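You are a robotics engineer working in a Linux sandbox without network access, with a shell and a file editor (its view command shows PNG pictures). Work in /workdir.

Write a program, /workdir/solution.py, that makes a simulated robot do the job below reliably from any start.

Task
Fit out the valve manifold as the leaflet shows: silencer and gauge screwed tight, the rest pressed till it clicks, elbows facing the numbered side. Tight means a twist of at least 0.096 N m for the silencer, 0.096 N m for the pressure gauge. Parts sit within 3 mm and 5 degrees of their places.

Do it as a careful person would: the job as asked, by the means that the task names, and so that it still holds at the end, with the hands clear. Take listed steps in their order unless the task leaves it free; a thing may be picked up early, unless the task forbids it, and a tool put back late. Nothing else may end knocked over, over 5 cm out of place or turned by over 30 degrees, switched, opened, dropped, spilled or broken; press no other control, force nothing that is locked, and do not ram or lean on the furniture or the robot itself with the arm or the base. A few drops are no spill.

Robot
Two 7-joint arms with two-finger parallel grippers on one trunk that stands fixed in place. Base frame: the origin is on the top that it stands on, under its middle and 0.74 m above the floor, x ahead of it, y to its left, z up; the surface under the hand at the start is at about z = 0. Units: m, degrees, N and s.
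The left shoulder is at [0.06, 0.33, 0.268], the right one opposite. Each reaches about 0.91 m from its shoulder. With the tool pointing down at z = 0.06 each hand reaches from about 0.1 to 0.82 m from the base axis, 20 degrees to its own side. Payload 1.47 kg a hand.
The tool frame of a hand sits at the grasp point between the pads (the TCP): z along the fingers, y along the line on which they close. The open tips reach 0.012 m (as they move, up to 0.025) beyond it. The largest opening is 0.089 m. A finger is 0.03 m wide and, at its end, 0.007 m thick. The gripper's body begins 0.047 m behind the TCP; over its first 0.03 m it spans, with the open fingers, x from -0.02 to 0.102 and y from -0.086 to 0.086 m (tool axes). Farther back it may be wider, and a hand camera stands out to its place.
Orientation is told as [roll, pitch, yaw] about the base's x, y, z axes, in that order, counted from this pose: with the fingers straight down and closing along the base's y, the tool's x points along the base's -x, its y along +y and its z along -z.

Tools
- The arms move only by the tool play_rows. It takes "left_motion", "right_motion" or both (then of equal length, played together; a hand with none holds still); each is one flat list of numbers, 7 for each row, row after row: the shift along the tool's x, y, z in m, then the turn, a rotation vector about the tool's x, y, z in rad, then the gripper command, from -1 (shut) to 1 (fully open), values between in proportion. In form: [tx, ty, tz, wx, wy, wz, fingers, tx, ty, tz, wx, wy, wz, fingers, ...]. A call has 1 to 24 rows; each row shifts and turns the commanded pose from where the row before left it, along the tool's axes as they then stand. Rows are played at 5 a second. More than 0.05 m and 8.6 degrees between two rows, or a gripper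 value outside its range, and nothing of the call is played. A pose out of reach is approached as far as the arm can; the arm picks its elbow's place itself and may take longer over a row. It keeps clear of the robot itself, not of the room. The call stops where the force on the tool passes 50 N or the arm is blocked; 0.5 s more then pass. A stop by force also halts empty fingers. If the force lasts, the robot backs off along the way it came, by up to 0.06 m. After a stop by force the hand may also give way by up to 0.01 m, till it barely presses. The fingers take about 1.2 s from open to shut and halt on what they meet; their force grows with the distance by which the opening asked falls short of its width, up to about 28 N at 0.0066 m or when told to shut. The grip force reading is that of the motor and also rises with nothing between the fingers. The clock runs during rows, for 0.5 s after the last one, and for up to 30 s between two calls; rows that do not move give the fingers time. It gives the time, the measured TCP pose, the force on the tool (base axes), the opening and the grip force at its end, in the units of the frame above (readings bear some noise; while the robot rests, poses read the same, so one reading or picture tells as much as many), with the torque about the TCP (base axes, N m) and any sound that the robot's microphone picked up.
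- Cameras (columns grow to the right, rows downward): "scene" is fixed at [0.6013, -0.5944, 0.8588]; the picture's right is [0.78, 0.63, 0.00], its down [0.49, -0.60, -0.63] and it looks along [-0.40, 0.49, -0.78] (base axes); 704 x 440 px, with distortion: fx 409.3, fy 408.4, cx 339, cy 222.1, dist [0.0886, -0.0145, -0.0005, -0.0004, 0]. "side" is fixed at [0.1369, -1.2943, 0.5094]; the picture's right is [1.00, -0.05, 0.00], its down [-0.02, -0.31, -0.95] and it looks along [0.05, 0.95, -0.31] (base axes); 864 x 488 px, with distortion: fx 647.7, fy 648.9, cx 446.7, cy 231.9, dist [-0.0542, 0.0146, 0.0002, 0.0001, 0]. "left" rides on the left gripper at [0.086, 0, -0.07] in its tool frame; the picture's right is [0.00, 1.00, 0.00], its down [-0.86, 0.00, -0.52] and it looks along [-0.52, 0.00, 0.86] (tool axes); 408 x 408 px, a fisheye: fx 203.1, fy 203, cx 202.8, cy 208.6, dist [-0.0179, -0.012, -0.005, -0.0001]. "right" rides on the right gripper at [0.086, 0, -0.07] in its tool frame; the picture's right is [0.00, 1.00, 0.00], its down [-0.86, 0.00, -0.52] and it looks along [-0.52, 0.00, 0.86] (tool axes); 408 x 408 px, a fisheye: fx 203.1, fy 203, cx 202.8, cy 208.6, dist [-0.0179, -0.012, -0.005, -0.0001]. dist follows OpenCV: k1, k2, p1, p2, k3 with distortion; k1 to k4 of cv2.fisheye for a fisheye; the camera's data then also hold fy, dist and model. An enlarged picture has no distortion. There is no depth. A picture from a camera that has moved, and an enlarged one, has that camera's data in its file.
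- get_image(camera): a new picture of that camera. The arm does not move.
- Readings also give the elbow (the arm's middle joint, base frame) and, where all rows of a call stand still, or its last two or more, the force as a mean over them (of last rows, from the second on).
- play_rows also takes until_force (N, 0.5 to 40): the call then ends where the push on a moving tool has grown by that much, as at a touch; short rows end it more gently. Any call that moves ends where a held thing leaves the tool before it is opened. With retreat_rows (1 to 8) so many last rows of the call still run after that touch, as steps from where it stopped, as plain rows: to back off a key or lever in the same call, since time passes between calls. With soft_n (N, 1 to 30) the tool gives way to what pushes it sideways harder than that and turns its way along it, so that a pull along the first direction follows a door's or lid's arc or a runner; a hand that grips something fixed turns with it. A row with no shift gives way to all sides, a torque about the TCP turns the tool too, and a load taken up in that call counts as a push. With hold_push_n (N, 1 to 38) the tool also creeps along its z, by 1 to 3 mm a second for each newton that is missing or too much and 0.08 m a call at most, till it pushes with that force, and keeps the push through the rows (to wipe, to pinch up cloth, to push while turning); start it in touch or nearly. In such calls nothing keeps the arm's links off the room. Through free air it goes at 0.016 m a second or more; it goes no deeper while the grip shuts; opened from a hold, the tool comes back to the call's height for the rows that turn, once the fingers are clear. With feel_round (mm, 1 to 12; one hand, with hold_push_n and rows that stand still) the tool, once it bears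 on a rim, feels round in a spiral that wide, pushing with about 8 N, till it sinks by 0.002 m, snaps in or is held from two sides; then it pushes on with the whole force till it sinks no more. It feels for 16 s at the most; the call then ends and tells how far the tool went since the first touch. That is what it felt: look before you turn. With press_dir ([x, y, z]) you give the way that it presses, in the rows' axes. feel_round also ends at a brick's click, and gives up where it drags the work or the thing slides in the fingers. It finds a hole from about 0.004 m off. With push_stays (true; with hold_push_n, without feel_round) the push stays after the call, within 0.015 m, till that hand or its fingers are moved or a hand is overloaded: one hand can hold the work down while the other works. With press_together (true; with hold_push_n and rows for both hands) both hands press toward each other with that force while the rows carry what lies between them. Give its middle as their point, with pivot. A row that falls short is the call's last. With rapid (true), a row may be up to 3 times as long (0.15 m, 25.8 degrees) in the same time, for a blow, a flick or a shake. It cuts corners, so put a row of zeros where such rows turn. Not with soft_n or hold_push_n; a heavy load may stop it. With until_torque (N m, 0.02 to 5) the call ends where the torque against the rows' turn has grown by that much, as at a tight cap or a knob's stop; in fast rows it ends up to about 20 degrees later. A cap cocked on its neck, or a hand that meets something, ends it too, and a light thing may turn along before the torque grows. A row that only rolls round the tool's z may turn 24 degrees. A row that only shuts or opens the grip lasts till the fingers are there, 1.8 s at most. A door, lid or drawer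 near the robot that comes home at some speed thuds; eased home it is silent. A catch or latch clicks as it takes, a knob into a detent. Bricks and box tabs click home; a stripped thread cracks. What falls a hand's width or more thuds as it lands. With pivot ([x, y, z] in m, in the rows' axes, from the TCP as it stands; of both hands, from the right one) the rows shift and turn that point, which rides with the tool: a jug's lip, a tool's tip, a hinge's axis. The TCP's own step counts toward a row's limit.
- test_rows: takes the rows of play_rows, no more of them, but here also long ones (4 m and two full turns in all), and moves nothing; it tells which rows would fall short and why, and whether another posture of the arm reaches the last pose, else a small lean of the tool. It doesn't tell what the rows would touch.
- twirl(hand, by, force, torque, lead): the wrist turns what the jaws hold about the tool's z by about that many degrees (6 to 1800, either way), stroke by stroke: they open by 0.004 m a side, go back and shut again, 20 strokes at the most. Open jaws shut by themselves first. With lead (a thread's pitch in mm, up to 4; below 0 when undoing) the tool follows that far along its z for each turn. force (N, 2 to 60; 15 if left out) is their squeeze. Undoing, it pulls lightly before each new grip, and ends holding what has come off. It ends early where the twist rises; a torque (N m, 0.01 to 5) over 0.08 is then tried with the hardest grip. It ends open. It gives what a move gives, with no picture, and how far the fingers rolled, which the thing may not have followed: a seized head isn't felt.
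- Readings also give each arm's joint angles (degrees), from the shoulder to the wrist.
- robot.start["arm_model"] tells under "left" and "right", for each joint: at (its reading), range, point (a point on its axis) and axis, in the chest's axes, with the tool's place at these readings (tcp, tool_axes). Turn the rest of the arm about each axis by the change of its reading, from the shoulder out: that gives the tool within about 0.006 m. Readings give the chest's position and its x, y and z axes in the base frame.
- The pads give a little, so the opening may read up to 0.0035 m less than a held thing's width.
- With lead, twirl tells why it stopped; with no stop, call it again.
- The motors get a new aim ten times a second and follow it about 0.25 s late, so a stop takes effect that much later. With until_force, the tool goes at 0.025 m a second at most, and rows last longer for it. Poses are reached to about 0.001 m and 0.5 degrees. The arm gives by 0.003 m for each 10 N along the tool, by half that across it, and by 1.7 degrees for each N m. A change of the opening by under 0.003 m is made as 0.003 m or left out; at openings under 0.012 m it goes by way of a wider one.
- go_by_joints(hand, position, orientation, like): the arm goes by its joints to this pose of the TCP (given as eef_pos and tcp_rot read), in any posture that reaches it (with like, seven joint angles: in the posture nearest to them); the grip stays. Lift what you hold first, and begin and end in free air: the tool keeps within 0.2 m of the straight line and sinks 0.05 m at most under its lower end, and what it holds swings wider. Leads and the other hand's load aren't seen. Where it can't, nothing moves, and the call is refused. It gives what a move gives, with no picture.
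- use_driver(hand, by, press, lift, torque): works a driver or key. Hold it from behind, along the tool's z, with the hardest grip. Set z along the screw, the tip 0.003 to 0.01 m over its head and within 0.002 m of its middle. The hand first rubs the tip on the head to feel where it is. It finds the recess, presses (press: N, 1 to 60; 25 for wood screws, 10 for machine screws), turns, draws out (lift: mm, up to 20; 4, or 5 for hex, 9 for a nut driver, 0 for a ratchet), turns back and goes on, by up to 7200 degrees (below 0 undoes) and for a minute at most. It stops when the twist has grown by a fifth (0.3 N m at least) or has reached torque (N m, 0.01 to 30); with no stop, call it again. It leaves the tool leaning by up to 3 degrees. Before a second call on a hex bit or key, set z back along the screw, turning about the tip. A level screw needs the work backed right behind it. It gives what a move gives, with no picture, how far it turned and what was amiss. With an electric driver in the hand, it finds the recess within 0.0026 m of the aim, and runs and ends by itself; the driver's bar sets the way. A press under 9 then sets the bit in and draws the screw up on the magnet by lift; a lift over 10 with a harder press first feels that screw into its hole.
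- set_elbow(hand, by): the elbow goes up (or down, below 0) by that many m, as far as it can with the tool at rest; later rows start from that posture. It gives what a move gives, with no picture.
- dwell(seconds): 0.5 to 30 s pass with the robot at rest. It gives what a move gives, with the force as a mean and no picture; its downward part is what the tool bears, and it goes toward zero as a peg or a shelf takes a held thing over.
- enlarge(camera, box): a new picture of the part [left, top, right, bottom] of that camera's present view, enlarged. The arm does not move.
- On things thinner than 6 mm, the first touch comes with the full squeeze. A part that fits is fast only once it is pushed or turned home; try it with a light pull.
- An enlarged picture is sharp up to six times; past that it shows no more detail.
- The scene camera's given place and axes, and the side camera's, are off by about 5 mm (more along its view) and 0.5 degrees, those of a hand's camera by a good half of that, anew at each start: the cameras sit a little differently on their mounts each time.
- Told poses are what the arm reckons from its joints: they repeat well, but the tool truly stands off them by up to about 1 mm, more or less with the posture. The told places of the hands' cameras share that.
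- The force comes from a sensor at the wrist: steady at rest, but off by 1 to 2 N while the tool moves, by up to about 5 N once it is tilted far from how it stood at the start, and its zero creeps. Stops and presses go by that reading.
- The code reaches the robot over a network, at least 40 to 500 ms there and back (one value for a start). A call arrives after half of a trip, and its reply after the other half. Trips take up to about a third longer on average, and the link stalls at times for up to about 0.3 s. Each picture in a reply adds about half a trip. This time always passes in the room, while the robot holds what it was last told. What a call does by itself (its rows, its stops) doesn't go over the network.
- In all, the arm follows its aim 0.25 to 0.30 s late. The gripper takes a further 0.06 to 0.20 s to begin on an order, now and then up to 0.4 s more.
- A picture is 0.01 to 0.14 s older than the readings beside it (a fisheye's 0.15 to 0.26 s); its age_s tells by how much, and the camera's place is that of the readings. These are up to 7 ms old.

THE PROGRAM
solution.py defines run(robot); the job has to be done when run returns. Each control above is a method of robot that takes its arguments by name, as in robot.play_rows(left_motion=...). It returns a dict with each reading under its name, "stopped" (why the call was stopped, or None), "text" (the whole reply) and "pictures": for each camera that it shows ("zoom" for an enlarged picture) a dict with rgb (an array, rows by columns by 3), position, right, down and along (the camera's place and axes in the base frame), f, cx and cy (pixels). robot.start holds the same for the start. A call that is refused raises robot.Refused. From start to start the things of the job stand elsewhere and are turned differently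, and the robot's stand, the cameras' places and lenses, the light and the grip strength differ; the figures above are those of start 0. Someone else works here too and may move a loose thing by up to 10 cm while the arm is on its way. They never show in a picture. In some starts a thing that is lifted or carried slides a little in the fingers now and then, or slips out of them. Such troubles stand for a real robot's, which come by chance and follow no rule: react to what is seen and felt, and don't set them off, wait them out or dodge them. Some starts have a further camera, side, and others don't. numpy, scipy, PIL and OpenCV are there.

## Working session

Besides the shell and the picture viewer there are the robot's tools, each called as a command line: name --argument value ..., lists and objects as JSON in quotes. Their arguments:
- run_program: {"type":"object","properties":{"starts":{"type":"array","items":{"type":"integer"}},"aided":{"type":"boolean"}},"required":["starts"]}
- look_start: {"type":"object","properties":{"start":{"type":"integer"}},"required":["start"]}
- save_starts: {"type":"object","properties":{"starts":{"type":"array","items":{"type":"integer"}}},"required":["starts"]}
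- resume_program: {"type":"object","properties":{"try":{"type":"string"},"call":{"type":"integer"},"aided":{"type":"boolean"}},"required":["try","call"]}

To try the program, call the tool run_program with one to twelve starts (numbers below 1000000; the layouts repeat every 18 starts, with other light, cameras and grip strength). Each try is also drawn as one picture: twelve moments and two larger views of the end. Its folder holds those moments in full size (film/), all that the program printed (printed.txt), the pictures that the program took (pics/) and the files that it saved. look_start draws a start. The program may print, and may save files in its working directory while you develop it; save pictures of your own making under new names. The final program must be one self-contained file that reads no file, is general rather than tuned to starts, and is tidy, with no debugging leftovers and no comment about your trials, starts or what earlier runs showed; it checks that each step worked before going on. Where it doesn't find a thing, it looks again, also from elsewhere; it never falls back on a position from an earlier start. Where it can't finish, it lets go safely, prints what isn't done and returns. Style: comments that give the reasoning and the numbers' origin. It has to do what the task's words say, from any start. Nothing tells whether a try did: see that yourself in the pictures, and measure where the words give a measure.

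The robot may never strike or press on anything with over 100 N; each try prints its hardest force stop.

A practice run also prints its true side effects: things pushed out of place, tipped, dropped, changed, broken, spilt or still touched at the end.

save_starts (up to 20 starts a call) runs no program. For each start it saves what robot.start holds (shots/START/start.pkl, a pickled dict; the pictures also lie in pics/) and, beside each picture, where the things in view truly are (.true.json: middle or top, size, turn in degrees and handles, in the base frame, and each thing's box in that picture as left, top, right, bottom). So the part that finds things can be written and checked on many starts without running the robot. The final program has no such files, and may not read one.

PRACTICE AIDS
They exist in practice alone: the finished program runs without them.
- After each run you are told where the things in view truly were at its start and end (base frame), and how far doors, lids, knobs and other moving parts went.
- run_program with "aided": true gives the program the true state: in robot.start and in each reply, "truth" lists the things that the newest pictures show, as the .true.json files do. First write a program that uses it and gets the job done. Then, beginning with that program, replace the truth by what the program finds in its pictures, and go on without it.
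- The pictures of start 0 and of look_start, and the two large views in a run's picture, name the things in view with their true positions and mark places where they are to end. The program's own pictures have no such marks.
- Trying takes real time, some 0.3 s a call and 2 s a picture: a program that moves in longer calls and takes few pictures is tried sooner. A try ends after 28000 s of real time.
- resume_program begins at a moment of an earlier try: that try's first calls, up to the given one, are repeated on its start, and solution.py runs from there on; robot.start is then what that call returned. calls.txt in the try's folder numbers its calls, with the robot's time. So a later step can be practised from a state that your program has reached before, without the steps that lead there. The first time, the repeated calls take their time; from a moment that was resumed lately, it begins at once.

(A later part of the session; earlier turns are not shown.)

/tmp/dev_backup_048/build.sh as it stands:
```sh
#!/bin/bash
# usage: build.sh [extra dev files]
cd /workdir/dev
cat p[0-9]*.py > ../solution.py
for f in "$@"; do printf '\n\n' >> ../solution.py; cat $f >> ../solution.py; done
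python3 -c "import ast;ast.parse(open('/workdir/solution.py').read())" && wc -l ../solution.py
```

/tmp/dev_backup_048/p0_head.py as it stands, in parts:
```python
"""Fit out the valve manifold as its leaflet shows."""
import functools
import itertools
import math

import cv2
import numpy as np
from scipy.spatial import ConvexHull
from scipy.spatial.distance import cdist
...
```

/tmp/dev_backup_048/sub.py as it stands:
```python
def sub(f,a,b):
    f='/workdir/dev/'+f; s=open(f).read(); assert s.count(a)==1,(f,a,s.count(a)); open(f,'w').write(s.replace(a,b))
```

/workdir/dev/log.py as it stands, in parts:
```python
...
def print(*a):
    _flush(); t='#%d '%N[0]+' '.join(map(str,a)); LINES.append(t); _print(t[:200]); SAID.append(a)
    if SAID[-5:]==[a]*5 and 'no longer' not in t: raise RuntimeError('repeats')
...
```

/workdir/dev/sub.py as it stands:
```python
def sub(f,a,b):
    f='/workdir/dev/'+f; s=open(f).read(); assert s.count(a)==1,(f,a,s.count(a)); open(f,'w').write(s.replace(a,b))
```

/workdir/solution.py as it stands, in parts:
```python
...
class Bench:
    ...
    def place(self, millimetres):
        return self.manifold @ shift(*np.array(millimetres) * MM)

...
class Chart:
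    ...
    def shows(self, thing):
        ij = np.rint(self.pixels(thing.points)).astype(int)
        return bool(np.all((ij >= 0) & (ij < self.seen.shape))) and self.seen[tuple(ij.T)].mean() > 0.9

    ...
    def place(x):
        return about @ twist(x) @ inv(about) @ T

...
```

```bash
cd /workdir/dev; python3 - <<'E'
from sub import sub
sub('p0_head.py','''"""Fit out the valve manifold as its leaflet shows."""
''','''"""Fit out the valve manifold as its leaflet shows.

The hands' cameras find the manifold and the loose parts, by matching models of them to the pictures.
A part on its side is picked by one hand and passed to the other, which brings it upright to its place.
There it is pressed until its click is heard, or twirled until the twist is reached.
Poses are 4 x 4 matrices in the base frame, in metres unless a comment says otherwise.
"""
''')
E
./build.sh; python3 lint.py; python3 -c "import ast;ast.parse(open('/workdir/solution.py').read())"; cp ../solution.py /tmp/solution_clean_050.py; tail -75 ../solution.py; free -m
```

```text
1796 ../solution.py
'ts are fitted.")\n\n\ndef run(robot):\n    Fitter(robot).work()\n'
            hand, seen = self.look(thing, plan)
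            # A poor sight may have been a shadow, and so may one between the valves.
            if seen is None and thing.kind is kind and thing.score > 0.3 and thing.middle[2] < MANIFOLD_TOP:
                raise Trouble(f"the {thing.kind.name} is not where it was")
            looked.append(seen)
        self.planner.barred = {hand: [] for hand in HANDS}  # what has failed once is better than nothing
        raise Trouble(f"no {kind.name} is found that a hand can take")

    def step(self, kind):
        """One go at a step: it ends with the part fitted, or shifted to where it can be taken."""
        plan = self.choose(kind)
        self.reach_for(plan)
        if not plan.opening:
            return self.shove(plan)
        self.pick(plan)
        if plan.aside:
            return self.put_aside(plan)
        if plan.fitter != plan.hand:
            self.hand_over(plan.hand, plan.fitter)
        return self.fasten(plan.fitter, self.set_in(plan.fitter))

    def clear(self):
        """Empty the hands that are at work and take them away, an empty one first."""
        body = self.body
        for hand in sorted(HANDS, key=lambda hand: (self.parked(hand), self.load[hand] is not None)):
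            if body.tool(hand)[2, 3] < 0.18:  # it may be round a part, on the bench or in the other hand
                if not self.load[hand]:
                    body.grip(hand, body.width(hand) + 8 * MM)
                self.check(hand, body.line(hand, body.tool(hand) @ shift(z=-BACK)))
            if self.load[hand]:
                self.lay_down(hand)
            self.park(hand)

    @staticmethod
    def insist(action, *arguments):
        """Whether an action gets done without trouble in three goes."""
        for _ in range(3):
            try:
                action(*arguments)
                return True
            except Trouble as trouble:
                print(trouble)
        return False

    def work(self):
        """The steps in their order. After any trouble the hands are cleared and the table is surveyed anew."""
        fitted, goes, surveyed = self.bench.fitted, [0] * len(STEPS), False
        while len(fitted) < len(STEPS) and goes[len(fitted)] < 20:
            kind, _, where = STEPS[len(fitted)]
            goes[len(fitted)] += 1
            try:
                if not surveyed:
                    self.clear()
                    if self.screwing:
                        self.fasten(*self.take_again(kind))
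                        continue
                    self.survey()
                    surveyed = True
                self.step(kind)
            except Trouble as trouble:
                print(f"{kind.name} {where}: {trouble}")
                surveyed = False
                if isinstance(trouble, Stuck):
                    break
        undone = [f"{kind.name} {where}" for kind, _, where in STEPS[len(fitted):]]
        if not undone and self.insist(self.clear):  # the later steps may have knocked a part
            undone = [f"straightening the {kind.name} {where}" for thing, (kind, _, where) in zip(fitted, STEPS)
                      if kind in MOVABLE and not self.insist(self.true_up, thing)]
        if not self.insist(self.clear):
            undone.append("clearing the hands")
        print("Not done: " + ", ".join(undone) if undone else "All parts are fitted.")


def run(robot):
    Fitter(robot).work()
               total        used        free      shared  buff/cache   available
Mem:            3984         383        3483          13         357        3601
Swap:              0           0           0
```

run_program --starts '[3009,3015,3016,3019,3020,3022,3023,3021,3018,3006,3011]'

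```text
start 3009: the program ran to its end; ended at 1593 s after 603 calls; force stops 0; side effects: none; picture: runs/050_start3009/film.png
truly, at the start (base frame, m): solenoid valve middle [0.281, 0.38, 0.01], turned -40.0 degrees; solenoid valve middle [0.428, 0.268, 0.01], turned -174.0 degrees; solenoid valve middle [0.422, 0.047, 0.01], turned 174.0 degrees; blanking plate middle [0.309, 0.242, 0.009], turned -163.0 degrees; solenoid valve middle [0.161, 0.158, 0.01], turned -138.0 degrees; elbow fitting middle [0.529, -0.316, 0.007], turned -150.0 degrees; elbow fitting middle [0.459, -0.365, 0.007], turned -80.0 degrees; elbow fitting middle [0.163, -0.14, 0.007], turned 119.0 degrees; elbow fitting middle [0.463, -0.253, 0.007], turned 66.0 degrees; port stopper middle [0.466, -0.11, 0.007], turned -133.0 degrees; pressure gauge middle [0.383, -0.225, 0.02], turned -82.0 degrees; silencer middle [0.459, -0.028, 0.008], turned -68.0 degrees; leaflet middle [0.627, 0.023, 0.133], turned -85.0 degrees
truly, at the end (base frame, m): solenoid valve middle [0.32, -0.02, 0.055], turned -90.0 degrees; solenoid valve middle [0.32, 0.025, 0.055], turned -90.0 degrees; solenoid valve middle [0.32, 0.07, 0.055], turned -90.0 degrees; blanking plate middle [0.32, -0.065, 0.041], turned -90.0 degrees; solenoid valve middle [0.32, -0.11, 0.055], turned -90.0 degrees; elbow fitting middle [0.248, -0.11, 0.044], turned -90.0 degrees; elbow fitting middle [0.248, -0.02, 0.044], turned -89.0 degrees; elbow fitting middle [0.247, 0.025, 0.044], turned -90.0 degrees; elbow fitting middle [0.247, 0.07, 0.044], turned -89.0 degrees; port stopper middle [0.255, -0.065, 0.04], turned -61.0 degrees; pressure gauge middle [0.3, 0.128, 0.044], turned -74.0 degrees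; silencer middle [0.3, -0.168, 0.046], turned -56.0 degrees; undrilled tube middle [0.39, 1.0, 0.03], turned -90.0 degrees; undrilled tube middle [0.45, 1.0, 0.03], turned -90.0 degrees
elbow in port 5: the elbow is no longer in the right hand
silencer in the right-hand hole: the silencer is no longer in the right hand
All parts are fitted.

start 3015: the program ran to its end; ended at 1702 s after 623 calls; force stops 0; side effects: none; picture: runs/050_start3015/film.png
truly, at the start (base frame, m): solenoid valve middle [0.366, 0.327, 0.01], turned 122.0 degrees; solenoid valve middle [0.466, 0.22, 0.01], turned 2.0 degrees; solenoid valve middle [0.459, 0.398, 0.01], turned -105.0 degrees; blanking plate middle [0.32, 0.458, 0.009], turned -111.0 degrees; solenoid valve middle [0.421, 0.058, 0.01], turned 79.0 degrees; elbow fitting middle [0.43, -0.031, 0.007], turned 129.0 degrees; elbow fitting middle [0.188, -0.085, 0.007], turned -2.0 degrees; elbow fitting middle [0.456, -0.126, 0.007], turned 79.0 degrees; elbow fitting middle [0.314, -0.181, 0.007], turned -100.0 degrees; port stopper middle [0.293, -0.451, 0.007], turned 33.0 degrees; pressure gauge middle [0.428, -0.399, 0.02], turned -88.0 degrees; silencer middle [0.386, -0.172, 0.008], turned -133.0 degrees; leaflet middle [0.646, -0.065, 0.133], turned -99.0 degrees
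truly, at the end (base frame, m): solenoid valve middle [0.32, 0.12, 0.055], turned -90.0 degrees; solenoid valve middle [0.32, 0.075, 0.055], turned -90.0 degrees; solenoid valve middle [0.32, 0.03, 0.055], turned -90.0 degrees; blanking plate middle [0.32, -0.015, 0.041], turned -90.0 degrees; solenoid valve middle [0.32, -0.06, 0.055], turned -90.0 degrees; elbow fitting middle [0.247, -0.06, 0.044], turned -90.0 degrees; elbow fitting middle [0.247, 0.075, 0.044], turned -90.0 degrees; elbow fitting middle [0.247, 0.03, 0.044], turned -90.0 degrees; port stopper middle [0.255, -0.015, 0.04], turned -90.0 degrees; pressure gauge middle [0.3, 0.178, 0.044], turned -82.0 degrees; silencer middle [0.3, -0.118, 0.046], turned -173.0 degrees; undrilled tube middle [0.39, 1.05, 0.03], turned -90.0 degrees; undrilled tube middle [0.45, 1.05, 0.03], turned -90.0 degrees
blanking plate at station 4: the blanking plate is no longer in the left hand
elbow in port 3: the elbow is no longer in the right hand
All parts are fitted.

start 3016: the program ran to its end; ended at 1647 s after 618 calls; force stops 0; side effects: none; picture: runs/050_start3016/film.png
truly, at the start (base frame, m): solenoid valve middle [0.464, 0.149, 0.01], turned 113.0 degrees; solenoid valve middle [0.451, 0.339, 0.01], turned -137.0 degrees; solenoid valve middle [0.305, 0.511, 0.01], turned 165.0 degrees; blanking plate middle [0.153, 0.522, 0.009], turned -52.0 degrees; solenoid valve middle [0.428, 0.443, 0.01], turned 95.0 degrees; elbow fitting middle [0.494, -0.263, 0.007], turned 86.0 degrees; elbow fitting middle [0.374, -0.397, 0.007], turned 79.0 degrees; elbow fitting middle [0.13, -0.242, 0.007], turned -179.0 degrees; elbow fitting middle [0.461, -0.061, 0.007], turned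 82.0 degrees; port stopper middle [0.131, -0.091, 0.007], turned 179.0 degrees; pressure gauge middle [0.416, -0.231, 0.02], turned 93.0 degrees; silencer middle [0.214, 0.023, 0.008], turned 40.0 degrees; leaflet middle [0.669, 0.17, 0.133], turned -90.0 degrees
truly, at the end (base frame, m): solenoid valve middle [0.32, 0.22, 0.055], turned -90.0 degrees; solenoid valve middle [0.32, 0.175, 0.055], turned -90.0 degrees; solenoid valve middle [0.32, 0.13, 0.055], turned -90.0 degrees; blanking plate middle [0.32, 0.085, 0.041], turned -90.0 degrees; solenoid valve middle [0.32, 0.04, 0.055], turned -90.0 degrees; elbow fitting middle [0.247, 0.175, 0.044], turned -90.0 degrees; elbow fitting middle [0.247, 0.04, 0.044], turned -90.0 degrees; elbow fitting middle [0.247, 0.13, 0.044], turned -90.0 degrees; elbow fitting middle [0.247, 0.22, 0.044], turned -90.0 degrees; port stopper middle [0.255, 0.085, 0.04], turned -88.0 degrees; arbor flange middle [0.37, -0.985, 0.006], turned -90.0 degrees; arbor middle [0.37, -1.09, 0.099], turned -78.0 degrees
elbow in port 1: the elbow is no longer in the left hand
All parts are fitted.

start 3019: the program ran to its end; ended at 1623 s after 654 calls; force stops 0; side effects: none; picture: runs/050_start3019/film.png
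truly, at the start (base frame, m): solenoid valve middle [0.172, 0.204, 0.01], turned 156.0 degrees; solenoid valve middle [0.433, 0.094, 0.01], turned 4.0 degrees; solenoid valve middle [0.199, 0.31, 0.01], turned 27.0 degrees; blanking plate middle [0.152, 0.515, 0.009], turned 32.0 degrees; solenoid valve middle [0.487, 0.303, 0.01], turned -36.0 degrees; elbow fitting middle [0.2, -0.029, 0.007], turned 68.0 degrees; elbow fitting middle [0.187, -0.215, 0.007], turned -106.0 degrees; elbow fitting middle [0.496, -0.287, 0.007], turned 173.0 degrees; elbow fitting middle [0.403, -0.502, 0.007], turned 151.0 degrees; port stopper middle [0.398, -0.032, 0.007], turned -170.0 degrees; pressure gauge middle [0.219, -0.379, 0.02], turned 8.0 degrees; silencer middle [0.445, -0.158, 0.008], turned -112.0 degrees; leaflet middle [0.65, -0.004, 0.133], turned -105.0 degrees; bench bin middle [0.725, 0.54, 0.03], turned -87.0 degrees
truly, at the end (base frame, m): solenoid valve middle [0.32, 0.12, 0.056], turned -90.0 degrees; solenoid valve middle [0.32, 0.075, 0.055], turned -90.0 degrees; solenoid valve middle [0.319, 0.03, 0.056], turned -91.0 degrees; blanking plate middle [0.32, -0.015, 0.041], turned -90.0 degrees; solenoid valve middle [0.32, -0.06, 0.055], turned -90.0 degrees; elbow fitting middle [0.247, 0.12, 0.044], turned -90.0 degrees; elbow fitting middle [0.247, 0.075, 0.044], turned -90.0 degrees; elbow fitting middle [0.247, -0.06, 0.044], turned -90.0 degrees; elbow fitting middle [0.247, 0.03, 0.044], turned -90.0 degrees; port stopper middle [0.255, -0.015, 0.04], turned -124.0 degrees; pressure gauge middle [0.3, 0.178, 0.044], turned 15.0 degrees; silencer middle [0.3, -0.118, 0.046], turned 166.0 degrees; undrilled tube middle [0.39, 1.05, 0.03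], turned -90.0 degrees; undrilled tube middle [0.45, 1.05, 0.03], turned -90.0 degrees
blue valve at station 3: the right hand does not get to [0.2  0.32 0.08]
blue valve at station 3: the right hand does not get to [0.21 0.3  0.05]
All parts are fitted.

start 3020: the program ran to its end; ended at 2025 s after 751 calls; force stops 2, the hardest at 73 N; side effects: none; picture: runs/050_start3020/film.png
truly, at the start (base frame, m): solenoid valve middle [0.289, 0.442, 0.01], turned -103.0 degrees; solenoid valve middle [0.356, 0.13, 0.01], turned -56.0 degrees; solenoid valve middle [0.407, 0.525, 0.01], turned -120.0 degrees; blanking plate middle [0.193, 0.317, 0.009], turned -2.0 degrees; solenoid valve middle [0.117, 0.553, 0.01], turned -162.0 degrees; elbow fitting middle [0.159, 0.057, 0.007], turned 103.0 degrees; elbow fitting middle [0.253, -0.126, 0.009], turned -106.0 degrees; elbow fitting middle [0.156, -0.289, 0.007], turned 9.0 degrees; elbow fitting middle [0.465, -0.064, 0.007], turned 176.0 degrees; port stopper middle [0.309, -0.426, 0.007], turned -105.0 degrees; pressure gauge middle [0.33, 0.02, 0.02], turned -73.0 degrees; silencer middle [0.36, -0.243, 0.008], turned -111.0 degrees; leaflet middle [0.565, 0.216, 0.133], turned -80.0 degrees
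truly, at the end (base frame, m): solenoid valve middle [0.27, 0.08, 0.055], turned -90.0 degrees; solenoid valve middle [0.27, 0.122, 0.056], turned -90.0 degrees; solenoid valve middle [0.27, 0.154, 0.056], turned -90.0 degrees; blanking plate middle [0.27, 0.035, 0.041], turned -90.0 degrees; solenoid valve middle [0.27, -0.01, 0.055], turned -90.0 degrees; elbow fitting middle [0.197, 0.17, 0.044], turned -89.0 degrees; elbow fitting middle [0.197, 0.08, 0.044], turned -90.0 degrees; elbow fitting middle [0.197, 0.125, 0.044], turned -90.0 degrees; elbow fitting middle [0.198, -0.01, 0.044], turned -90.0 degrees; port stopper middle [0.205, 0.035, 0.04], turned -89.0 degrees; pressure gauge middle [0.25, 0.228, 0.044], turned -73.0 degrees; silencer middle [0.25, -0.068, 0.046], turned -175.0 degrees; arbor flange middle [0.32, -1.035, 0.006], turned -90.0 degrees; bench bin middle [0.675, -0.79, 0.03], turned -87.0 degrees
blue valve at station 3: the fingers met something on their way to the blue valve
blanking plate at station 4: the blanking plate sits askew in the fingers
blanking plate at station 4: the blanking plate is no longer in the right hand
elbow in port 3: the elbow is no longer in the right hand
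the fingers met something on their way to a fitted blue valve
the fingers met something on their way to a fitted red valve
the fingers met something on their way to a fitted red valve
the fingers met something on their way to a fitted red valve
Not done: straightening the red valve at station 2

start 3022: the program ran to its end; ended at 1443 s after 554 calls; force stops 0; side effects: none; picture: runs/050_start3022/film.png
truly, at the start (base frame, m): solenoid valve middle [0.346, 0.363, 0.01], turned -1.0 degrees; solenoid valve middle [0.273, 0.484, 0.01], turned -51.0 degrees; solenoid valve middle [0.422, 0.047, 0.01], turned 47.0 degrees; blanking plate middle [0.455, 0.487, 0.009], turned -88.0 degrees; solenoid valve middle [0.528, 0.368, 0.01], turned -176.0 degrees; elbow fitting middle [0.398, -0.09, 0.007], turned -65.0 degrees; elbow fitting middle [0.467, -0.349, 0.007], turned 118.0 degrees; elbow fitting middle [0.183, -0.415, 0.007], turned -102.0 degrees; elbow fitting middle [0.138, -0.093, 0.007], turned 2.0 degrees; port stopper middle [0.173, -0.49, 0.007], turned 71.0 degrees; pressure gauge middle [0.212, -0.35, 0.02], turned 55.0 degrees; silencer middle [0.454, -0.081, 0.008], turned -74.0 degrees; leaflet middle [0.676, 0.043, 0.133], turned -96.0 degrees
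truly, at the end (base frame, m): solenoid valve middle [0.32, 0.12, 0.055], turned -90.0 degrees; solenoid valve middle [0.32, 0.075, 0.055], turned -90.0 degrees; solenoid valve middle [0.32, 0.03, 0.055], turned -90.0 degrees; blanking plate middle [0.32, -0.015, 0.041], turned -90.0 degrees; solenoid valve middle [0.32, -0.06, 0.055], turned -90.0 degrees; elbow fitting middle [0.248, 0.075, 0.044], turned -89.0 degrees; elbow fitting middle [0.247, 0.03, 0.044], turned -90.0 degrees; elbow fitting middle [0.247, -0.06, 0.044], turned -90.0 degrees; elbow fitting middle [0.247, 0.12, 0.044], turned -90.0 degrees; port stopper middle [0.255, -0.015, 0.04], turned -101.0 degrees; pressure gauge middle [0.3, 0.178, 0.044], turned 63.0 degrees; silencer middle [0.3, -0.118, 0.046], turned -176.0 degrees; undrilled tube middle [0.39, 1.05, 0.03], turned -90.0 degrees; undrilled tube middle [0.45, 1.05, 0.03], turned -90.0 degrees
blue valve at station 1: the blue valve is no longer in the left hand
All parts are fitted.

start 3023: the program ran to its end; ended at 1566 s after 658 calls; force stops 0; side effects: island plug is still touched; picture: runs/050_start3023/film.png
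truly, at the start (base frame, m): solenoid valve middle [0.138, 0.724, 0.01], turned 141.0 degrees; solenoid valve middle [0.121, 0.452, 0.01], turned 30.0 degrees; solenoid valve middle [0.335, 0.563, 0.01], turned -119.0 degrees; blanking plate middle [0.23, 0.575, 0.009], turned -155.0 degrees; solenoid valve middle [0.317, 0.439, 0.01], turned 7.0 degrees; elbow fitting middle [0.061, -0.1, 0.007], turned 46.0 degrees; elbow fitting middle [0.067, -0.192, 0.007], turned -176.0 degrees; elbow fitting middle [0.155, 0.155, 0.007], turned -154.0 degrees; elbow fitting middle [0.357, 0.196, 0.007], turned 104.0 degrees; port stopper middle [0.092, 0.026, 0.007], turned 129.0 degrees; pressure gauge middle [0.262, -0.036, 0.016], turned 0.0 degrees; silencer middle [0.343, 0.112, 0.008], turned 40.0 degrees; leaflet middle [0.597, 0.176, 0.133], turned -107.0 degrees
truly, at the end (base frame, m): solenoid valve middle [0.27, 0.18, 0.055], turned -90.0 degrees; solenoid valve middle [0.27, 0.225, 0.056], turned -90.0 degrees; solenoid valve middle [0.27, 0.27, 0.055], turned -90.0 degrees; blanking plate middle [0.27, 0.135, 0.041], turned -90.0 degrees; solenoid valve middle [0.27, 0.09, 0.055], turned -89.0 degrees; elbow fitting middle [0.197, 0.18, 0.044], turned -89.0 degrees; elbow fitting middle [0.197, 0.27, 0.044], turned -90.0 degrees; elbow fitting middle [0.197, 0.225, 0.044], turned -89.0 degrees; elbow fitting middle [0.197, 0.09, 0.044], turned -89.0 degrees; port stopper middle [0.418, -0.052, 0.192], turned 12.0 degrees; pressure gauge middle [0.262, -0.036, 0.016], turned 0.0 degrees; silencer middle [0.343, 0.112, 0.008], turned 40.0 degrees; leaflet middle [0.597, 0.176, 0.133], turned -107.0 degrees; arbor flange middle [0.32, -0.935, 0.006], turned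 -90.0 degrees; arbor middle [0.32, -1.04, 0.099], turned -78.0 degrees; supply carton middle [0.675, -0.33, 0.05], turned -94.0 degrees
blue valve at station 3: the blue valve is no longer in the right hand
blue valve at station 3: the blue valve is no longer in the left hand
stopper in port 4: go_by_joints was refused: it found no way there; nothing moved
stopper in port 4: go_by_joints was refused: it found no way there; nothing moved
stopper in port 4: go_by_joints was refused: it found no way there; nothing moved
stopper in port 4: go_by_joints was refused: it found no way there; nothing moved
stopper in port 4: go_by_joints was refused: it found no way there; nothing moved
stopper in port 4: go_by_joints was refused: it found no way there; nothing moved
stopper in port 4: go_by_joints was refused: it found no way there; nothing moved
stopper in port 4: go_by_joints was refused: it found no way there; nothing moved
stopper in port 4: go_by_joints was refused: it found no way there; nothing moved
stopper in port 4: go_by_joints was refused: it found no way there; nothing moved
stopper in port 4: go_by_joints was refused: it found no way there; nothing moved
stopper in port 4: go_by_joints was refused: it found no way there; nothing moved
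stopper in port 4: go_by_joints was refused: it found no way there; nothing moved
stopper in port 4: go_by_joints was refused: it found no way there; nothing moved
stopper in port 4: go_by_joints was refused: it found no way there; nothing moved
stopper in port 4: go_by_joints was refused: it found no way there; nothing moved
stopper in port 4: go_by_joints was refused: it found no way there; nothing moved
stopper in port 4: go_by_joints was refused: it found no way there; nothing moved
stopper in port 4: go_by_joints was refused: it found no way there; nothing moved
stopper in port 4: go_by_joints was refused: it found no way there; nothing moved
go_by_joints was refused: it found no way there; nothing moved
go_by_joints was refused: it found no way there; nothing moved
go_by_joints was refused: it found no way there; nothing moved
Not done: stopper in port 4, silencer in the right-hand hole, gauge in the left-hand hole, clearing the hands

start 3021: the program ran to its end; ended at 2332 s after 842 calls; force stops 0; side effects: none; picture: runs/050_start3021/film.png
truly, at the start (base frame, m): solenoid valve middle [0.358, 0.247, 0.01], turned 33.0 degrees; solenoid valve middle [0.396, -0.139, 0.01], turned -18.0 degrees; solenoid valve middle [0.283, 0.128, 0.01], turned -68.0 degrees; blanking plate middle [0.24, 0.015, 0.009], turned 89.0 degrees; solenoid valve middle [0.495, 0.053, 0.01], turned -67.0 degrees; elbow fitting middle [0.306, -0.726, 0.007], turned 67.0 degrees; elbow fitting middle [0.339, -0.295, 0.007], turned 159.0 degrees; elbow fitting middle [0.054, -0.507, 0.007], turned -175.0 degrees; elbow fitting middle [0.191, -0.42, 0.014], turned 166.0 degrees; port stopper middle [0.146, -0.593, 0.007], turned -109.0 degrees;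 pressure gauge middle [0.368, -0.471, 0.016], turned 178.0 degrees; silencer middle [0.374, -0.408, 0.008], turned -165.0 degrees; leaflet middle [0.607, -0.313, 0.133], turned -98.0 degrees
truly, at the end (base frame, m): solenoid valve middle [0.27, -0.22, 0.055], turned -90.0 degrees; solenoid valve middle [0.27, -0.175, 0.055], turned -90.0 degrees; solenoid valve middle [0.27, -0.13, 0.055], turned -90.0 degrees; blanking plate middle [0.27, -0.265, 0.041], turned -90.0 degrees; solenoid valve middle [0.27, -0.31, 0.055], turned -90.0 degrees; elbow fitting middle [0.198, -0.22, 0.044], turned -90.0 degrees; elbow fitting middle [0.198, -0.13, 0.044], turned -91.0 degrees; elbow fitting middle [0.198, -0.175, 0.044], turned -89.0 degrees; elbow fitting middle [0.198, -0.31, 0.044], turned -90.0 degrees; port stopper middle [0.205, -0.265, 0.04], turned 101.0 degrees; pressure gauge middle [0.25, -0.072, 0.044], turned -93.0 degrees; silencer middle [0.25, -0.368, 0.046], turned 176.0 degrees; undrilled tube middle [0.34, 0.8, 0.03], turned -90.0 degrees; undrilled tube middle [0.4, 0.8, 0.03], turned -90.0 degrees; supply carton middle [0.675, -0.73, 0.05], turned -94.0 degrees; supply carton middle [0.675, 0.64, 0.05], turned -94.0 degrees
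elbow in port 5: the elbow is no longer in the right hand
elbow in port 5: the elbow is no longer in the right hand
elbow in port 5: the elbow sits askew in the fingers
elbow in port 5: the left hand met something on its way to the elbow
stopper in port 4: the stopper is no longer in the right hand
All parts are fitted.

start 3018: the program ran to its end; ended at 1888 s after 645 calls; force stops 0; side effects: none; picture: runs/050_start3018/film.png
truly, at the start (base frame, m): solenoid valve middle [0.406, 0.441, 0.01], turned 108.0 degrees; solenoid valve middle [0.113, 0.433, 0.01], turned -154.0 degrees; solenoid valve middle [0.383, 0.126, 0.01], turned -132.0 degrees; blanking plate middle [0.304, 0.437, 0.009], turned 41.0 degrees; solenoid valve middle [0.356, 0.61, 0.01], turned -43.0 degrees; elbow fitting middle [0.087, -0.192, 0.007], turned 48.0 degrees; elbow fitting middle [0.114, -0.057, 0.007], turned -36.0 degrees; elbow fitting middle [0.169, -0.343, 0.007], turned -130.0 degrees; elbow fitting middle [0.134, 0.036, 0.007], turned 68.0 degrees; port stopper middle [0.435, -0.28, 0.007], turned -85.0 degrees; pressure gauge middle [0.388, 0.031, 0.02], turned 155.0 degrees; silencer middle [0.4, -0.076, 0.008], turned -88.0 degrees; leaflet middle [0.567, 0.041, 0.133], turned -91.0 degrees
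truly, at the end (base frame, m): solenoid valve middle [0.27, 0.18, 0.055], turned -90.0 degrees; solenoid valve middle [0.27, 0.225, 0.055], turned -90.0 degrees; solenoid valve middle [0.27, 0.27, 0.055], turned -90.0 degrees; blanking plate middle [0.27, 0.135, 0.041], turned -90.0 degrees; solenoid valve middle [0.27, 0.09, 0.055], turned -90.0 degrees; elbow fitting middle [0.197, 0.09, 0.044], turned -90.0 degrees; elbow fitting middle [0.197, 0.18, 0.044], turned -90.0 degrees; elbow fitting middle [0.197, 0.27, 0.044], turned -90.0 degrees; elbow fitting middle [0.197, 0.225, 0.044], turned -90.0 degrees; port stopper middle [0.205, 0.135, 0.04], turned -89.0 degrees; pressure gauge middle [0.25, 0.328, 0.044], turned 159.0 degrees; silencer middle [0.25, 0.032, 0.046], turned -176.0 degrees; arbor flange middle [0.32, -0.935, 0.006], turned -90.0 degrees; arbor middle [0.32, -1.04, 0.099], turned -78.0 degrees; arbor flange middle [0.21, -1.04, 0.006], turned -90.0 degrees; bench bin middle [0.675, 0.69, 0.03], turned -87.0 degrees
elbow in port 1: the elbow is no longer in the left hand
All parts are fitted.

start 3006: the program ran to its end; ended at 1760 s after 664 calls; force stops 0; side effects: none; picture: runs/050_start3006/film.png
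truly, at the start (base frame, m): solenoid valve middle [0.464, 0.3, 0.01], turned -128.0 degrees; solenoid valve middle [0.43, 0.078, 0.01], turned 3.0 degrees; solenoid valve middle [0.165, 0.183, 0.01], turned 14.0 degrees; blanking plate middle [0.295, 0.426, 0.009], turned -8.0 degrees; solenoid valve middle [0.348, 0.308, 0.01], turned 8.0 degrees; elbow fitting middle [0.431, -0.173, 0.007], turned 139.0 degrees; elbow fitting middle [0.085, -0.208, 0.007], turned -160.0 degrees; elbow fitting middle [0.394, -0.076, 0.007], turned 120.0 degrees; elbow fitting middle [0.489, -0.317, 0.007], turned 114.0 degrees; port stopper middle [0.312, -0.447, 0.007], turned -65.0 degrees; pressure gauge middle [0.205, -0.324, 0.02], turned 154.0 degrees; silencer middle [0.256, -0.411, 0.008], turned -27.0 degrees; leaflet middle [0.641, -0.041, 0.133], turned -76.0 degrees
truly, at the end (base frame, m): solenoid valve middle [0.32, 0.03, 0.055], turned -90.0 degrees; solenoid valve middle [0.32, 0.075, 0.055], turned -90.0 degrees; solenoid valve middle [0.32, 0.12, 0.055], turned -90.0 degrees; blanking plate middle [0.32, -0.015, 0.041], turned -90.0 degrees; solenoid valve middle [0.32, -0.06, 0.055], turned -90.0 degrees; elbow fitting middle [0.247, 0.03, 0.044], turned -90.0 degrees; elbow fitting middle [0.248, -0.06, 0.044], turned -90.0 degrees; elbow fitting middle [0.247, 0.12, 0.044], turned -90.0 degrees; elbow fitting middle [0.247, 0.075, 0.044], turned -90.0 degrees; pressure gauge middle [0.3, 0.178, 0.044], turned 161.0 degrees; silencer middle [0.3, -0.118, 0.046], turned -174.0 degrees; undrilled tube middle [0.39, 1.05, 0.03], turned -90.0 degrees; undrilled tube middle [0.45, 1.05, 0.03], turned -90.0 degrees
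elbow in port 1: the elbow sits askew in the fingers
silencer in the right-hand hole: the fingers met something on their way to the silencer
All parts are fitted.

start 3011: the program ran to its end; ended at 1991 s after 789 calls; force stops 1, the hardest at 50 N; side effects: none; picture: runs/050_start3011/film.png
truly, at the start (base frame, m): solenoid valve middle [0.125, 0.188, 0.01], turned 88.0 degrees; solenoid valve middle [0.173, 0.298, 0.01], turned 138.0 degrees; solenoid valve middle [0.114, 0.459, 0.01], turned -87.0 degrees; blanking plate middle [0.229, 0.418, 0.009], turned -130.0 degrees; solenoid valve middle [0.422, 0.191, 0.01], turned 93.0 degrees; elbow fitting middle [0.194, -0.001, 0.007], turned 155.0 degrees; elbow fitting middle [0.181, -0.145, 0.007], turned -50.0 degrees; elbow fitting middle [0.239, -0.254, 0.007], turned 150.0 degrees; elbow fitting middle [0.442, -0.236, 0.007], turned -138.0 degrees; port stopper middle [0.397, 0.049, 0.007], turned -174.0 degrees; pressure gauge middle [0.359, -0.179, 0.02], turned 24.0 degrees; silencer middle [0.398, -0.016, 0.008], turned -60.0 degrees; leaflet middle [0.634, 0.011, 0.133], turned -78.0 degrees
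truly, at the end (base frame, m): solenoid valve middle [0.32, 0.03, 0.055], turned -90.0 degrees; solenoid valve middle [0.32, 0.075, 0.055], turned -90.0 degrees; solenoid valve middle [0.32, 0.12, 0.055], turned -90.0 degrees; blanking plate middle [0.32, -0.015, 0.041], turned -90.0 degrees; solenoid valve middle [0.32, -0.06, 0.055], turned -90.0 degrees; elbow fitting middle [0.247, 0.12, 0.044], turned -90.0 degrees; elbow fitting middle [0.247, 0.075, 0.044], turned -90.0 degrees; elbow fitting middle [0.247, 0.03, 0.044], turned -90.0 degrees; elbow fitting middle [0.247, -0.06, 0.044], turned -90.0 degrees; port stopper middle [0.255, -0.015, 0.04], turned -125.0 degrees; pressure gauge middle [0.3, 0.178, 0.044], turned 25.0 degrees; silencer middle [0.3, -0.118, 0.046], turned -131.0 degrees; undrilled tube middle [0.39, 1.05, 0.03], turned -90.0 degrees; undrilled tube middle [0.45, 1.05, 0.03], turned -90.0 degrees
blue valve at station 1: the fingers met something on their way to the blue valve
blue valve at station 3: the blue valve is no longer in the right hand
elbow in port 5: the elbow is no longer in the left hand
silencer in the right-hand hole: the silencer is no longer in the right hand
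All parts are fitted.
```

```bash
cd /workdir/runs; ls 050_start3020 050_start3020/pics | head -150 | tr '\n' ' '; echo; grep -v -E "^[0-9]+ [0-9.]+ s (play_rows|enlarge|get_image)$" 050_start3020/calls.txt | tr '\n' ';' | cut -c1-3000; echo; tail -90 050_start3023/calls.txt | tr '\n' ';'; ls 050_start3023/pics | tail -12
```

```text
050_start3020: calls.txt film film.png pics printed.txt solution.py  050_start3020/pics: 000_left.json 000_left.png 000_right.json 000_right.png 000_scene.json 000_scene.png 000_side.json 000_side.png 010_left.json 010_left.png 012_left.json 012_left.png 015_left.json 015_left.png 017_left.json 017_left.png 018_zoom.json 018_zoom.png 025_right.json 025_right.png 027_right.json 027_right.png 030_right.json 030_right.png 032_right.json 032_right.png 033_zoom.json 033_zoom.png 040_zoom.json 040_zoom.png 053_zoom.json 053_zoom.png 068_zoom.json 068_zoom.png 086_zoom.json 086_zoom.png 096_zoom.json 096_zoom.png 102_zoom.json 102_zoom.png 117_zoom.json 117_zoom.png 130_zoom.json 130_zoom.png 141_zoom.json 141_zoom.png 146_zoom.json 146_zoom.png 156_left.json 156_left.png 159_left.json 159_left.png 161_left.json 161_left.png 163_left.json 163_left.png 169_right.json 169_right.png 172_right.json 172_right.png 175_right.json 175_right.png 178_right.json 178_right.png 184_zoom.json 184_zoom.png 198_zoom.json 198_zoom.png 212_zoom.json 212_zoom.png 223_zoom.json 223_zoom.png 228_zoom.json 228_zoom.png 247_zoom.json 247_zoom.png 259_zoom.json 259_zoom.png 272_zoom.json 272_zoom.png 283_zoom.json 283_zoom.png 287_zoom.json 287_zoom.png 302_zoom.json 302_zoom.png 311_zoom.json 311_zoom.png 325_left.json 325_left.png 327_left.json 327_left.png 329_left.json 329_left.png 331_left.json 331_left.png 336_right.json 336_right.png 339_right.json 339_right.png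 341_right.json 341_right.png 343_right.json 343_right.png 348_zoom.json 348_zoom.png 357_zoom.json 357_zoom.png 369_zoom.json 369_zoom.png 383_zoom.json 383_zoom.png 396_zoom.json 396_zoom.png 412_zoom.json 412_zoom.png 421_zoom.json 421_zoom.png 430_zoom.json 430_zoom.png 448_zoom.json 448_zoom.png 458_zoom.json 458_zoom.png 471_zoom.json 471_zoom.png 482_zoom.json 482_zoom.png 486_zoom.json 486_zoom.png 493_zoom.json 493_zoom.png 512_left.json 512_left.png 514_left.json 514_left.png 516_left.json 516_left.png 518_left.json 518_left.png 524_right.json 
2 7.2 s go_by_joints;4 14.3 s go_by_joints;16 34.7 s go_by_joints;28 84.4 s go_by_joints;61 168.5 s go_by_joints;62 171.8 s go_by_joints;79 208.4 s go_by_joints;102 263.6 s go_by_joints;117 296.6 s go_by_joints;136 330.7 s go_by_joints;140 339.9 s go_by_joints;143 344.3 s go_by_joints;146 348.5 s go_by_joints;150 381.3 s go_by_joints;151 382.7 s go_by_joints;175 438.1 s go_by_joints;191 472.2 s go_by_joints;246 593.6 s go_by_joints;281 666.0 s go_by_joints;292 688.0 s go_by_joints;303 739.4 s go_by_joints;362 868.6 s go_by_joints;363 872.0 s go_by_joints;378 910.6 s go_by_joints;379 913.6 s go_by_joints;397 957.4 s go_by_joints;435 1038.7 s go_by_joints;439 1054.5 s go_by_joints;440 1055.8 s go_by_joints;447 1074.8 s go_by_joints;448 1077.9 s go_by_joints;459 1104.2 s go_by_joints;470 1123.9 s go_by_joints;517 1290.9 s go_by_joints;533 1338.2 s go_by_joints;537 1346.7 s go_by_joints;543 1357.2 s go_by_joints;546 1365.7 s go_by_joints;557 1394.0 s go_by_joints;558 1395.4 s go_by_joints;569 1416.4 s go_by_joints;573 1455.7 s go_by_joints;607 1533.0 s go_by_joints;629 1584.2 s go_by_joints;640 1672.5 s twirl;671 1764.5 s go_by_joints;682 1782.6 s set_elbow;683 1790.9 s twirl;684 1792.1 s set_elbow;685 1809.4 s twirl;686 1810.7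 s set_elbow;687 1819.0 s twirl;688 1820.2 s set_elbow;689 1844.5 s twirl;690 1845.8 s set_elbow;691 1862.0 s twirl;692 1863.2 s set_elbow;693 1879.4 s twirl;694 1880.6 s set_elbow;695 1897.1 s twirl;696 1898.4 s set_elbow;697 1914.7 s twirl;698 1916.0 s set_elbow;699 1939.9 s twirl;705 1951.9 s go_by_joints;737 1997.1 s go_by_joints;750 2021.7 s go_by_joints;751 2024.8 s go_by_joints;

546 1407.3 s play_rows;547 1415.5 s play_rows;548 1419.4 s play_rows;549 1420.2 s play_rows;550 1420.3 s enlarge;551 1424.0 s play_rows;552 1424.9 s play_rows;553 1427.4 s play_rows;554 1429.0 s play_rows;555 1431.0 s play_rows;556 1432.0 s play_rows;557 1439.0 s play_rows;558 1441.2 s play_rows;559 1446.9 s play_rows;560 1448.5 s play_rows;561 1449.3 s play_rows;562 1449.4 s enlarge;563 1450.6 s play_rows;564 1451.5 s play_rows;565 1452.3 s play_rows;566 1455.3 s play_rows;567 1458.4 s play_rows;568 1461.4 s play_rows;569 1463.0 s play_rows;570 1463.9 s play_rows;571 1464.9 s play_rows;572 1467.7 s go_by_joints;573 1469.4 s play_rows;574 1469.6 s enlarge;575 1480.1 s play_rows;576 1481.4 s go_by_joints;577 1484.4 s go_by_joints;578 1490.0 s play_rows;579 1491.0 s play_rows;580 1491.1 s enlarge;581 1496.2 s play_rows;582 1497.0 s play_rows;583 1497.8 s play_rows;584 1498.7 s play_rows;585 1501.1 s play_rows;586 1502.9 s play_rows;587 1504.5 s play_rows;588 1510.2 s play_rows;589 1511.0 s play_rows;590 1513.4 s play_rows;591 1516.0 s play_rows;592 1516.9 s play_rows;593 1518.0 s play_rows;594 1519.3 s play_rows;595 1520.1 s play_rows;596 1521.6 s play_rows;597 1522.4 s play_rows;598 1523.8 s play_rows;599 1524.7 s play_rows;600 1526.1 s play_rows;601 1527.0 s play_rows;602 1528.4 s play_rows;603 1529.2 s play_rows;604 1530.7 s play_rows;605 1531.5 s play_rows;606 1533.0 s play_rows;607 1534.0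 s play_rows;608 1535.4 s play_rows;609 1536.2 s play_rows;610 1537.7 s play_rows;611 1538.5 s play_rows;612 1539.9 s play_rows;613 1540.8 s play_rows;614 1542.2 s play_rows;615 1543.2 s play_rows;616 1544.6 s play_rows;617 1545.5 s play_rows;618 1546.9 s play_rows;619 1547.7 s play_rows;620 1549.1 s play_rows;621 1550.0 s play_rows;622 1551.5 s play_rows;623 1552.3 s play_rows;624 1553.7 s play_rows;625 1554.6 s play_rows;626 1556.2 s play_rows;627 1557.0 s play_rows;628 1558.4 s play_rows;629 1559.2 s play_rows;630 1560.7 s play_rows;631 1561.5 s play_rows;632 1562.9 s play_rows;633 1563.8 s play_rows;634 1565.2 s play_rows;635 1566.0 s play_rows;586_zoom.json
586_zoom.png
592_zoom.json
592_zoom.png
605_zoom.json
605_zoom.png
617_zoom.json
617_zoom.png
629_zoom.json
629_zoom.png
636_zoom.json
636_zoom.png
```

View /workdir/runs/050_start3020/film.png

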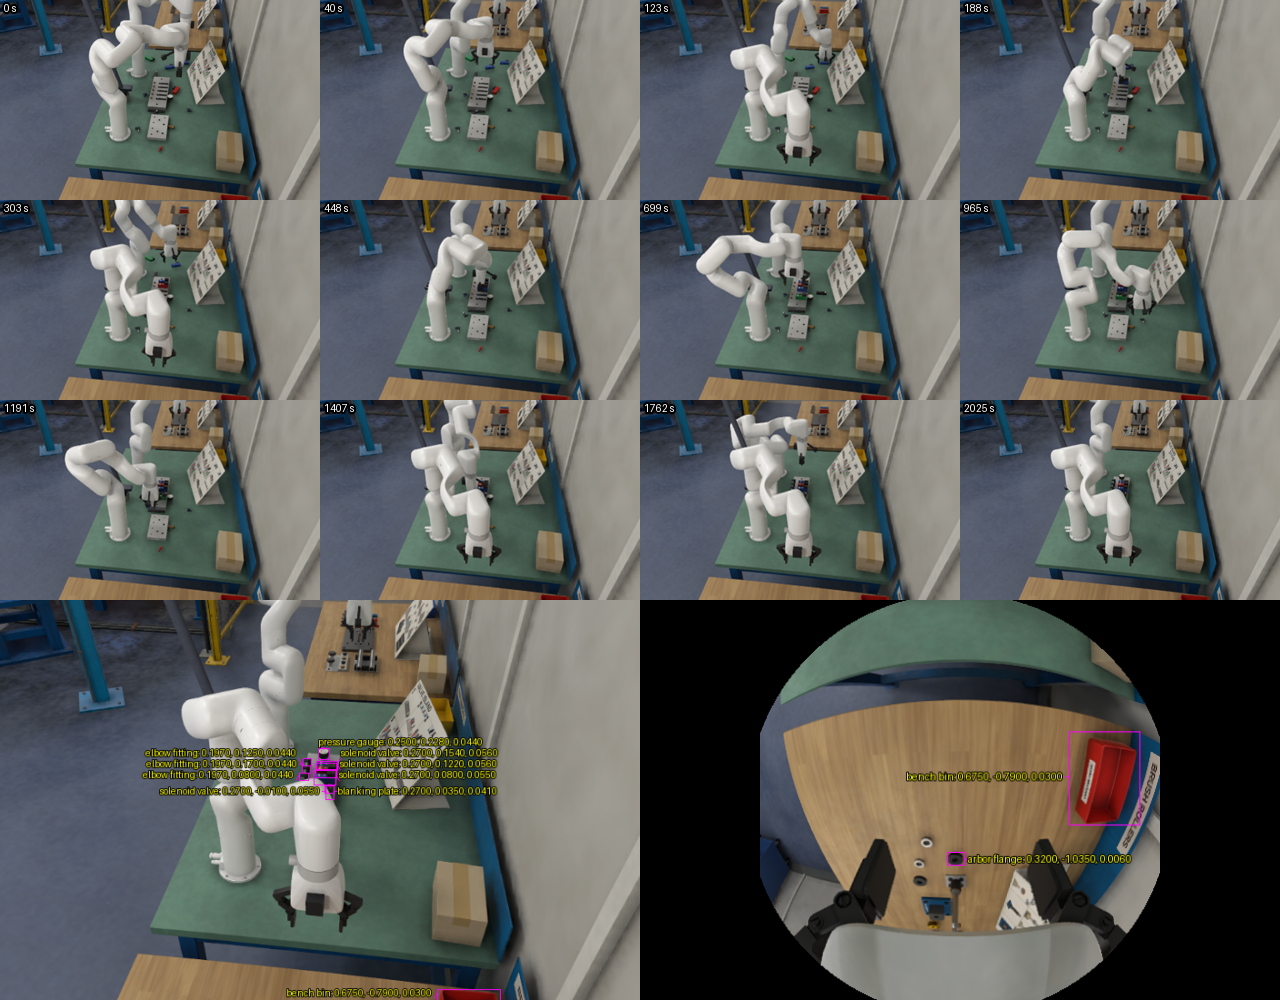

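View /workdir/runs/050_start3023/film.png

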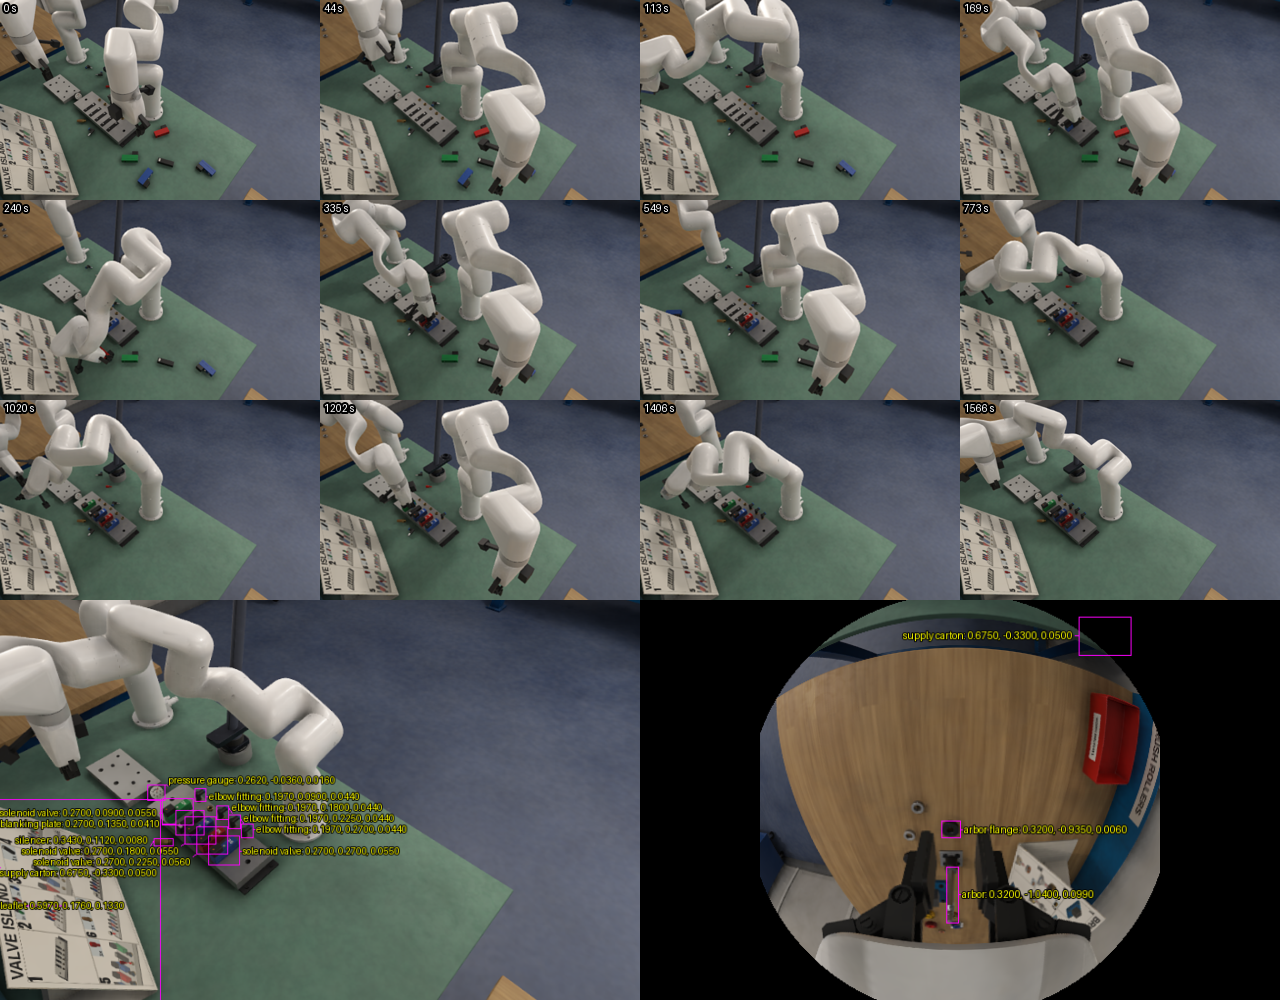

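```bash
cd /workdir/runs/050_start3020; python3 - <<'E'
import glob,cv2,numpy as np,json
fs=[f for f in sorted(glob.glob('pics/*_zoom.png')) if int(f[5:8])>=240]
print(len(fs))
ims=[]
for f in fs:
    im=cv2.resize(cv2.imread(f),(230,230),interpolation=cv2.INTER_AREA); im=(255*(im/255)**0.7).astype(np.uint8)
    cv2.putText(im,f[5:8],(3,18),0,0.6,(0,255,255),2); ims.append(im)
c=8; n=-(-len(ims)//c); W=np.zeros((230*n,230*c,3),np.uint8)
for k,i in enumerate(ims): W[k//c*230:k//c*230+230,k%c*230:k%c*230+230]=i
cv2.imwrite('/tmp/a.png',W)
E
sed -n '640,751p' calls.txt | tr '\n' ';' | sed 's/play_rows/p/g'; cat pics/259_zoom.json | head -c 600
```

```text
52
640 1672.5 s twirl;641 1674.1 s p;642 1675.2 s p;643 1681.7 s p;644 1681.8 s enlarge;645 1688.3 s p;646 1689.6 s p;647 1689.8 s enlarge;648 1707.0 s p;649 1707.2 s enlarge;650 1711.2 s p;651 1712.1 s p;652 1713.0 s p;653 1713.9 s p;654 1716.4 s p;655 1717.9 s p;656 1719.6 s p;657 1721.6 s p;658 1722.6 s p;659 1725.1 s p;660 1726.5 s p;661 1727.7 s p;662 1742.2 s p;663 1742.4 s enlarge;664 1745.2 s p;665 1746.2 s p;666 1748.7 s p;667 1750.3 s p;668 1751.8 s p;669 1757.5 s p;670 1761.9 s p;671 1764.5 s go_by_joints;672 1766.7 s p;673 1766.8 s enlarge;674 1769.6 s p;675 1770.5 s p;676 1773.6 s p;677 1776.7 s p;678 1778.4 s p;679 1779.3 s p;680 1780.2 s p;681 1781.1 s p;682 1782.6 s set_elbow;683 1790.9 s twirl;684 1792.1 s set_elbow;685 1809.4 s twirl;686 1810.7 s set_elbow;687 1819.0 s twirl;688 1820.2 s set_elbow;689 1844.5 s twirl;690 1845.8 s set_elbow;691 1862.0 s twirl;692 1863.2 s set_elbow;693 1879.4 s twirl;694 1880.6 s set_elbow;695 1897.1 s twirl;696 1898.4 s set_elbow;697 1914.7 s twirl;698 1916.0 s set_elbow;699 1939.9 s twirl;700 1941.0 s p;701 1942.1 s p;702 1943.2 s p;703 1944.4 s p;704 1948.8 s p;705 1951.9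 s go_by_joints;706 1956.7 s p;707 1956.9 s enlarge;708 1958.6 s p;709 1959.5 s p;710 1960.4 s p;711 1962.0 s p;712 1963.7 s p;713 1963.9 s enlarge;714 1965.8 s p;715 1966.0 s enlarge;716 1967.1 s p;717 1968.0 s p;718 1968.9 s p;719 1969.8 s p;720 1971.5 s p;721 1973.3 s p;722 1973.5 s enlarge;723 1974.5 s p;724 1975.4 s p;725 1976.3 s p;726 1978.1 s p;727 1979.8 s p;728 1980.0 s enlarge;729 1981.1 s p;730 1982.0 s p;731 1983.6 s p;732 1985.4 s p;733 1985.6 s enlarge;734 1987.8 s p;735 1988.0 s enlarge;736 1994.0 s p;737 1997.1 s go_by_joints;738 2004.1 s p;739 2005.2 s p;740 2005.4 s enlarge;741 2007.5 s p;742 2007.6 s enlarge;743 2009.7 s p;744 2009.9 s enlarge;745 2012.1 s p;746 2012.3 s enlarge;747 2013.5 s p;748 2014.6 s p;749 2020.5 s p;750 2021.7 s go_by_joints;751 2024.8 s go_by_joints;{"position": [0.3863, -0.2736, 0.1905], "right": [0.0027, 0.7069, 0.7073], "down": [0.8556, -0.3678, 0.3642], "along": [0.5176, 0.6041, -0.6058], "f": 542.6, "cx": 193.3, "cy": 266.7, "age_s": 0.214}
```

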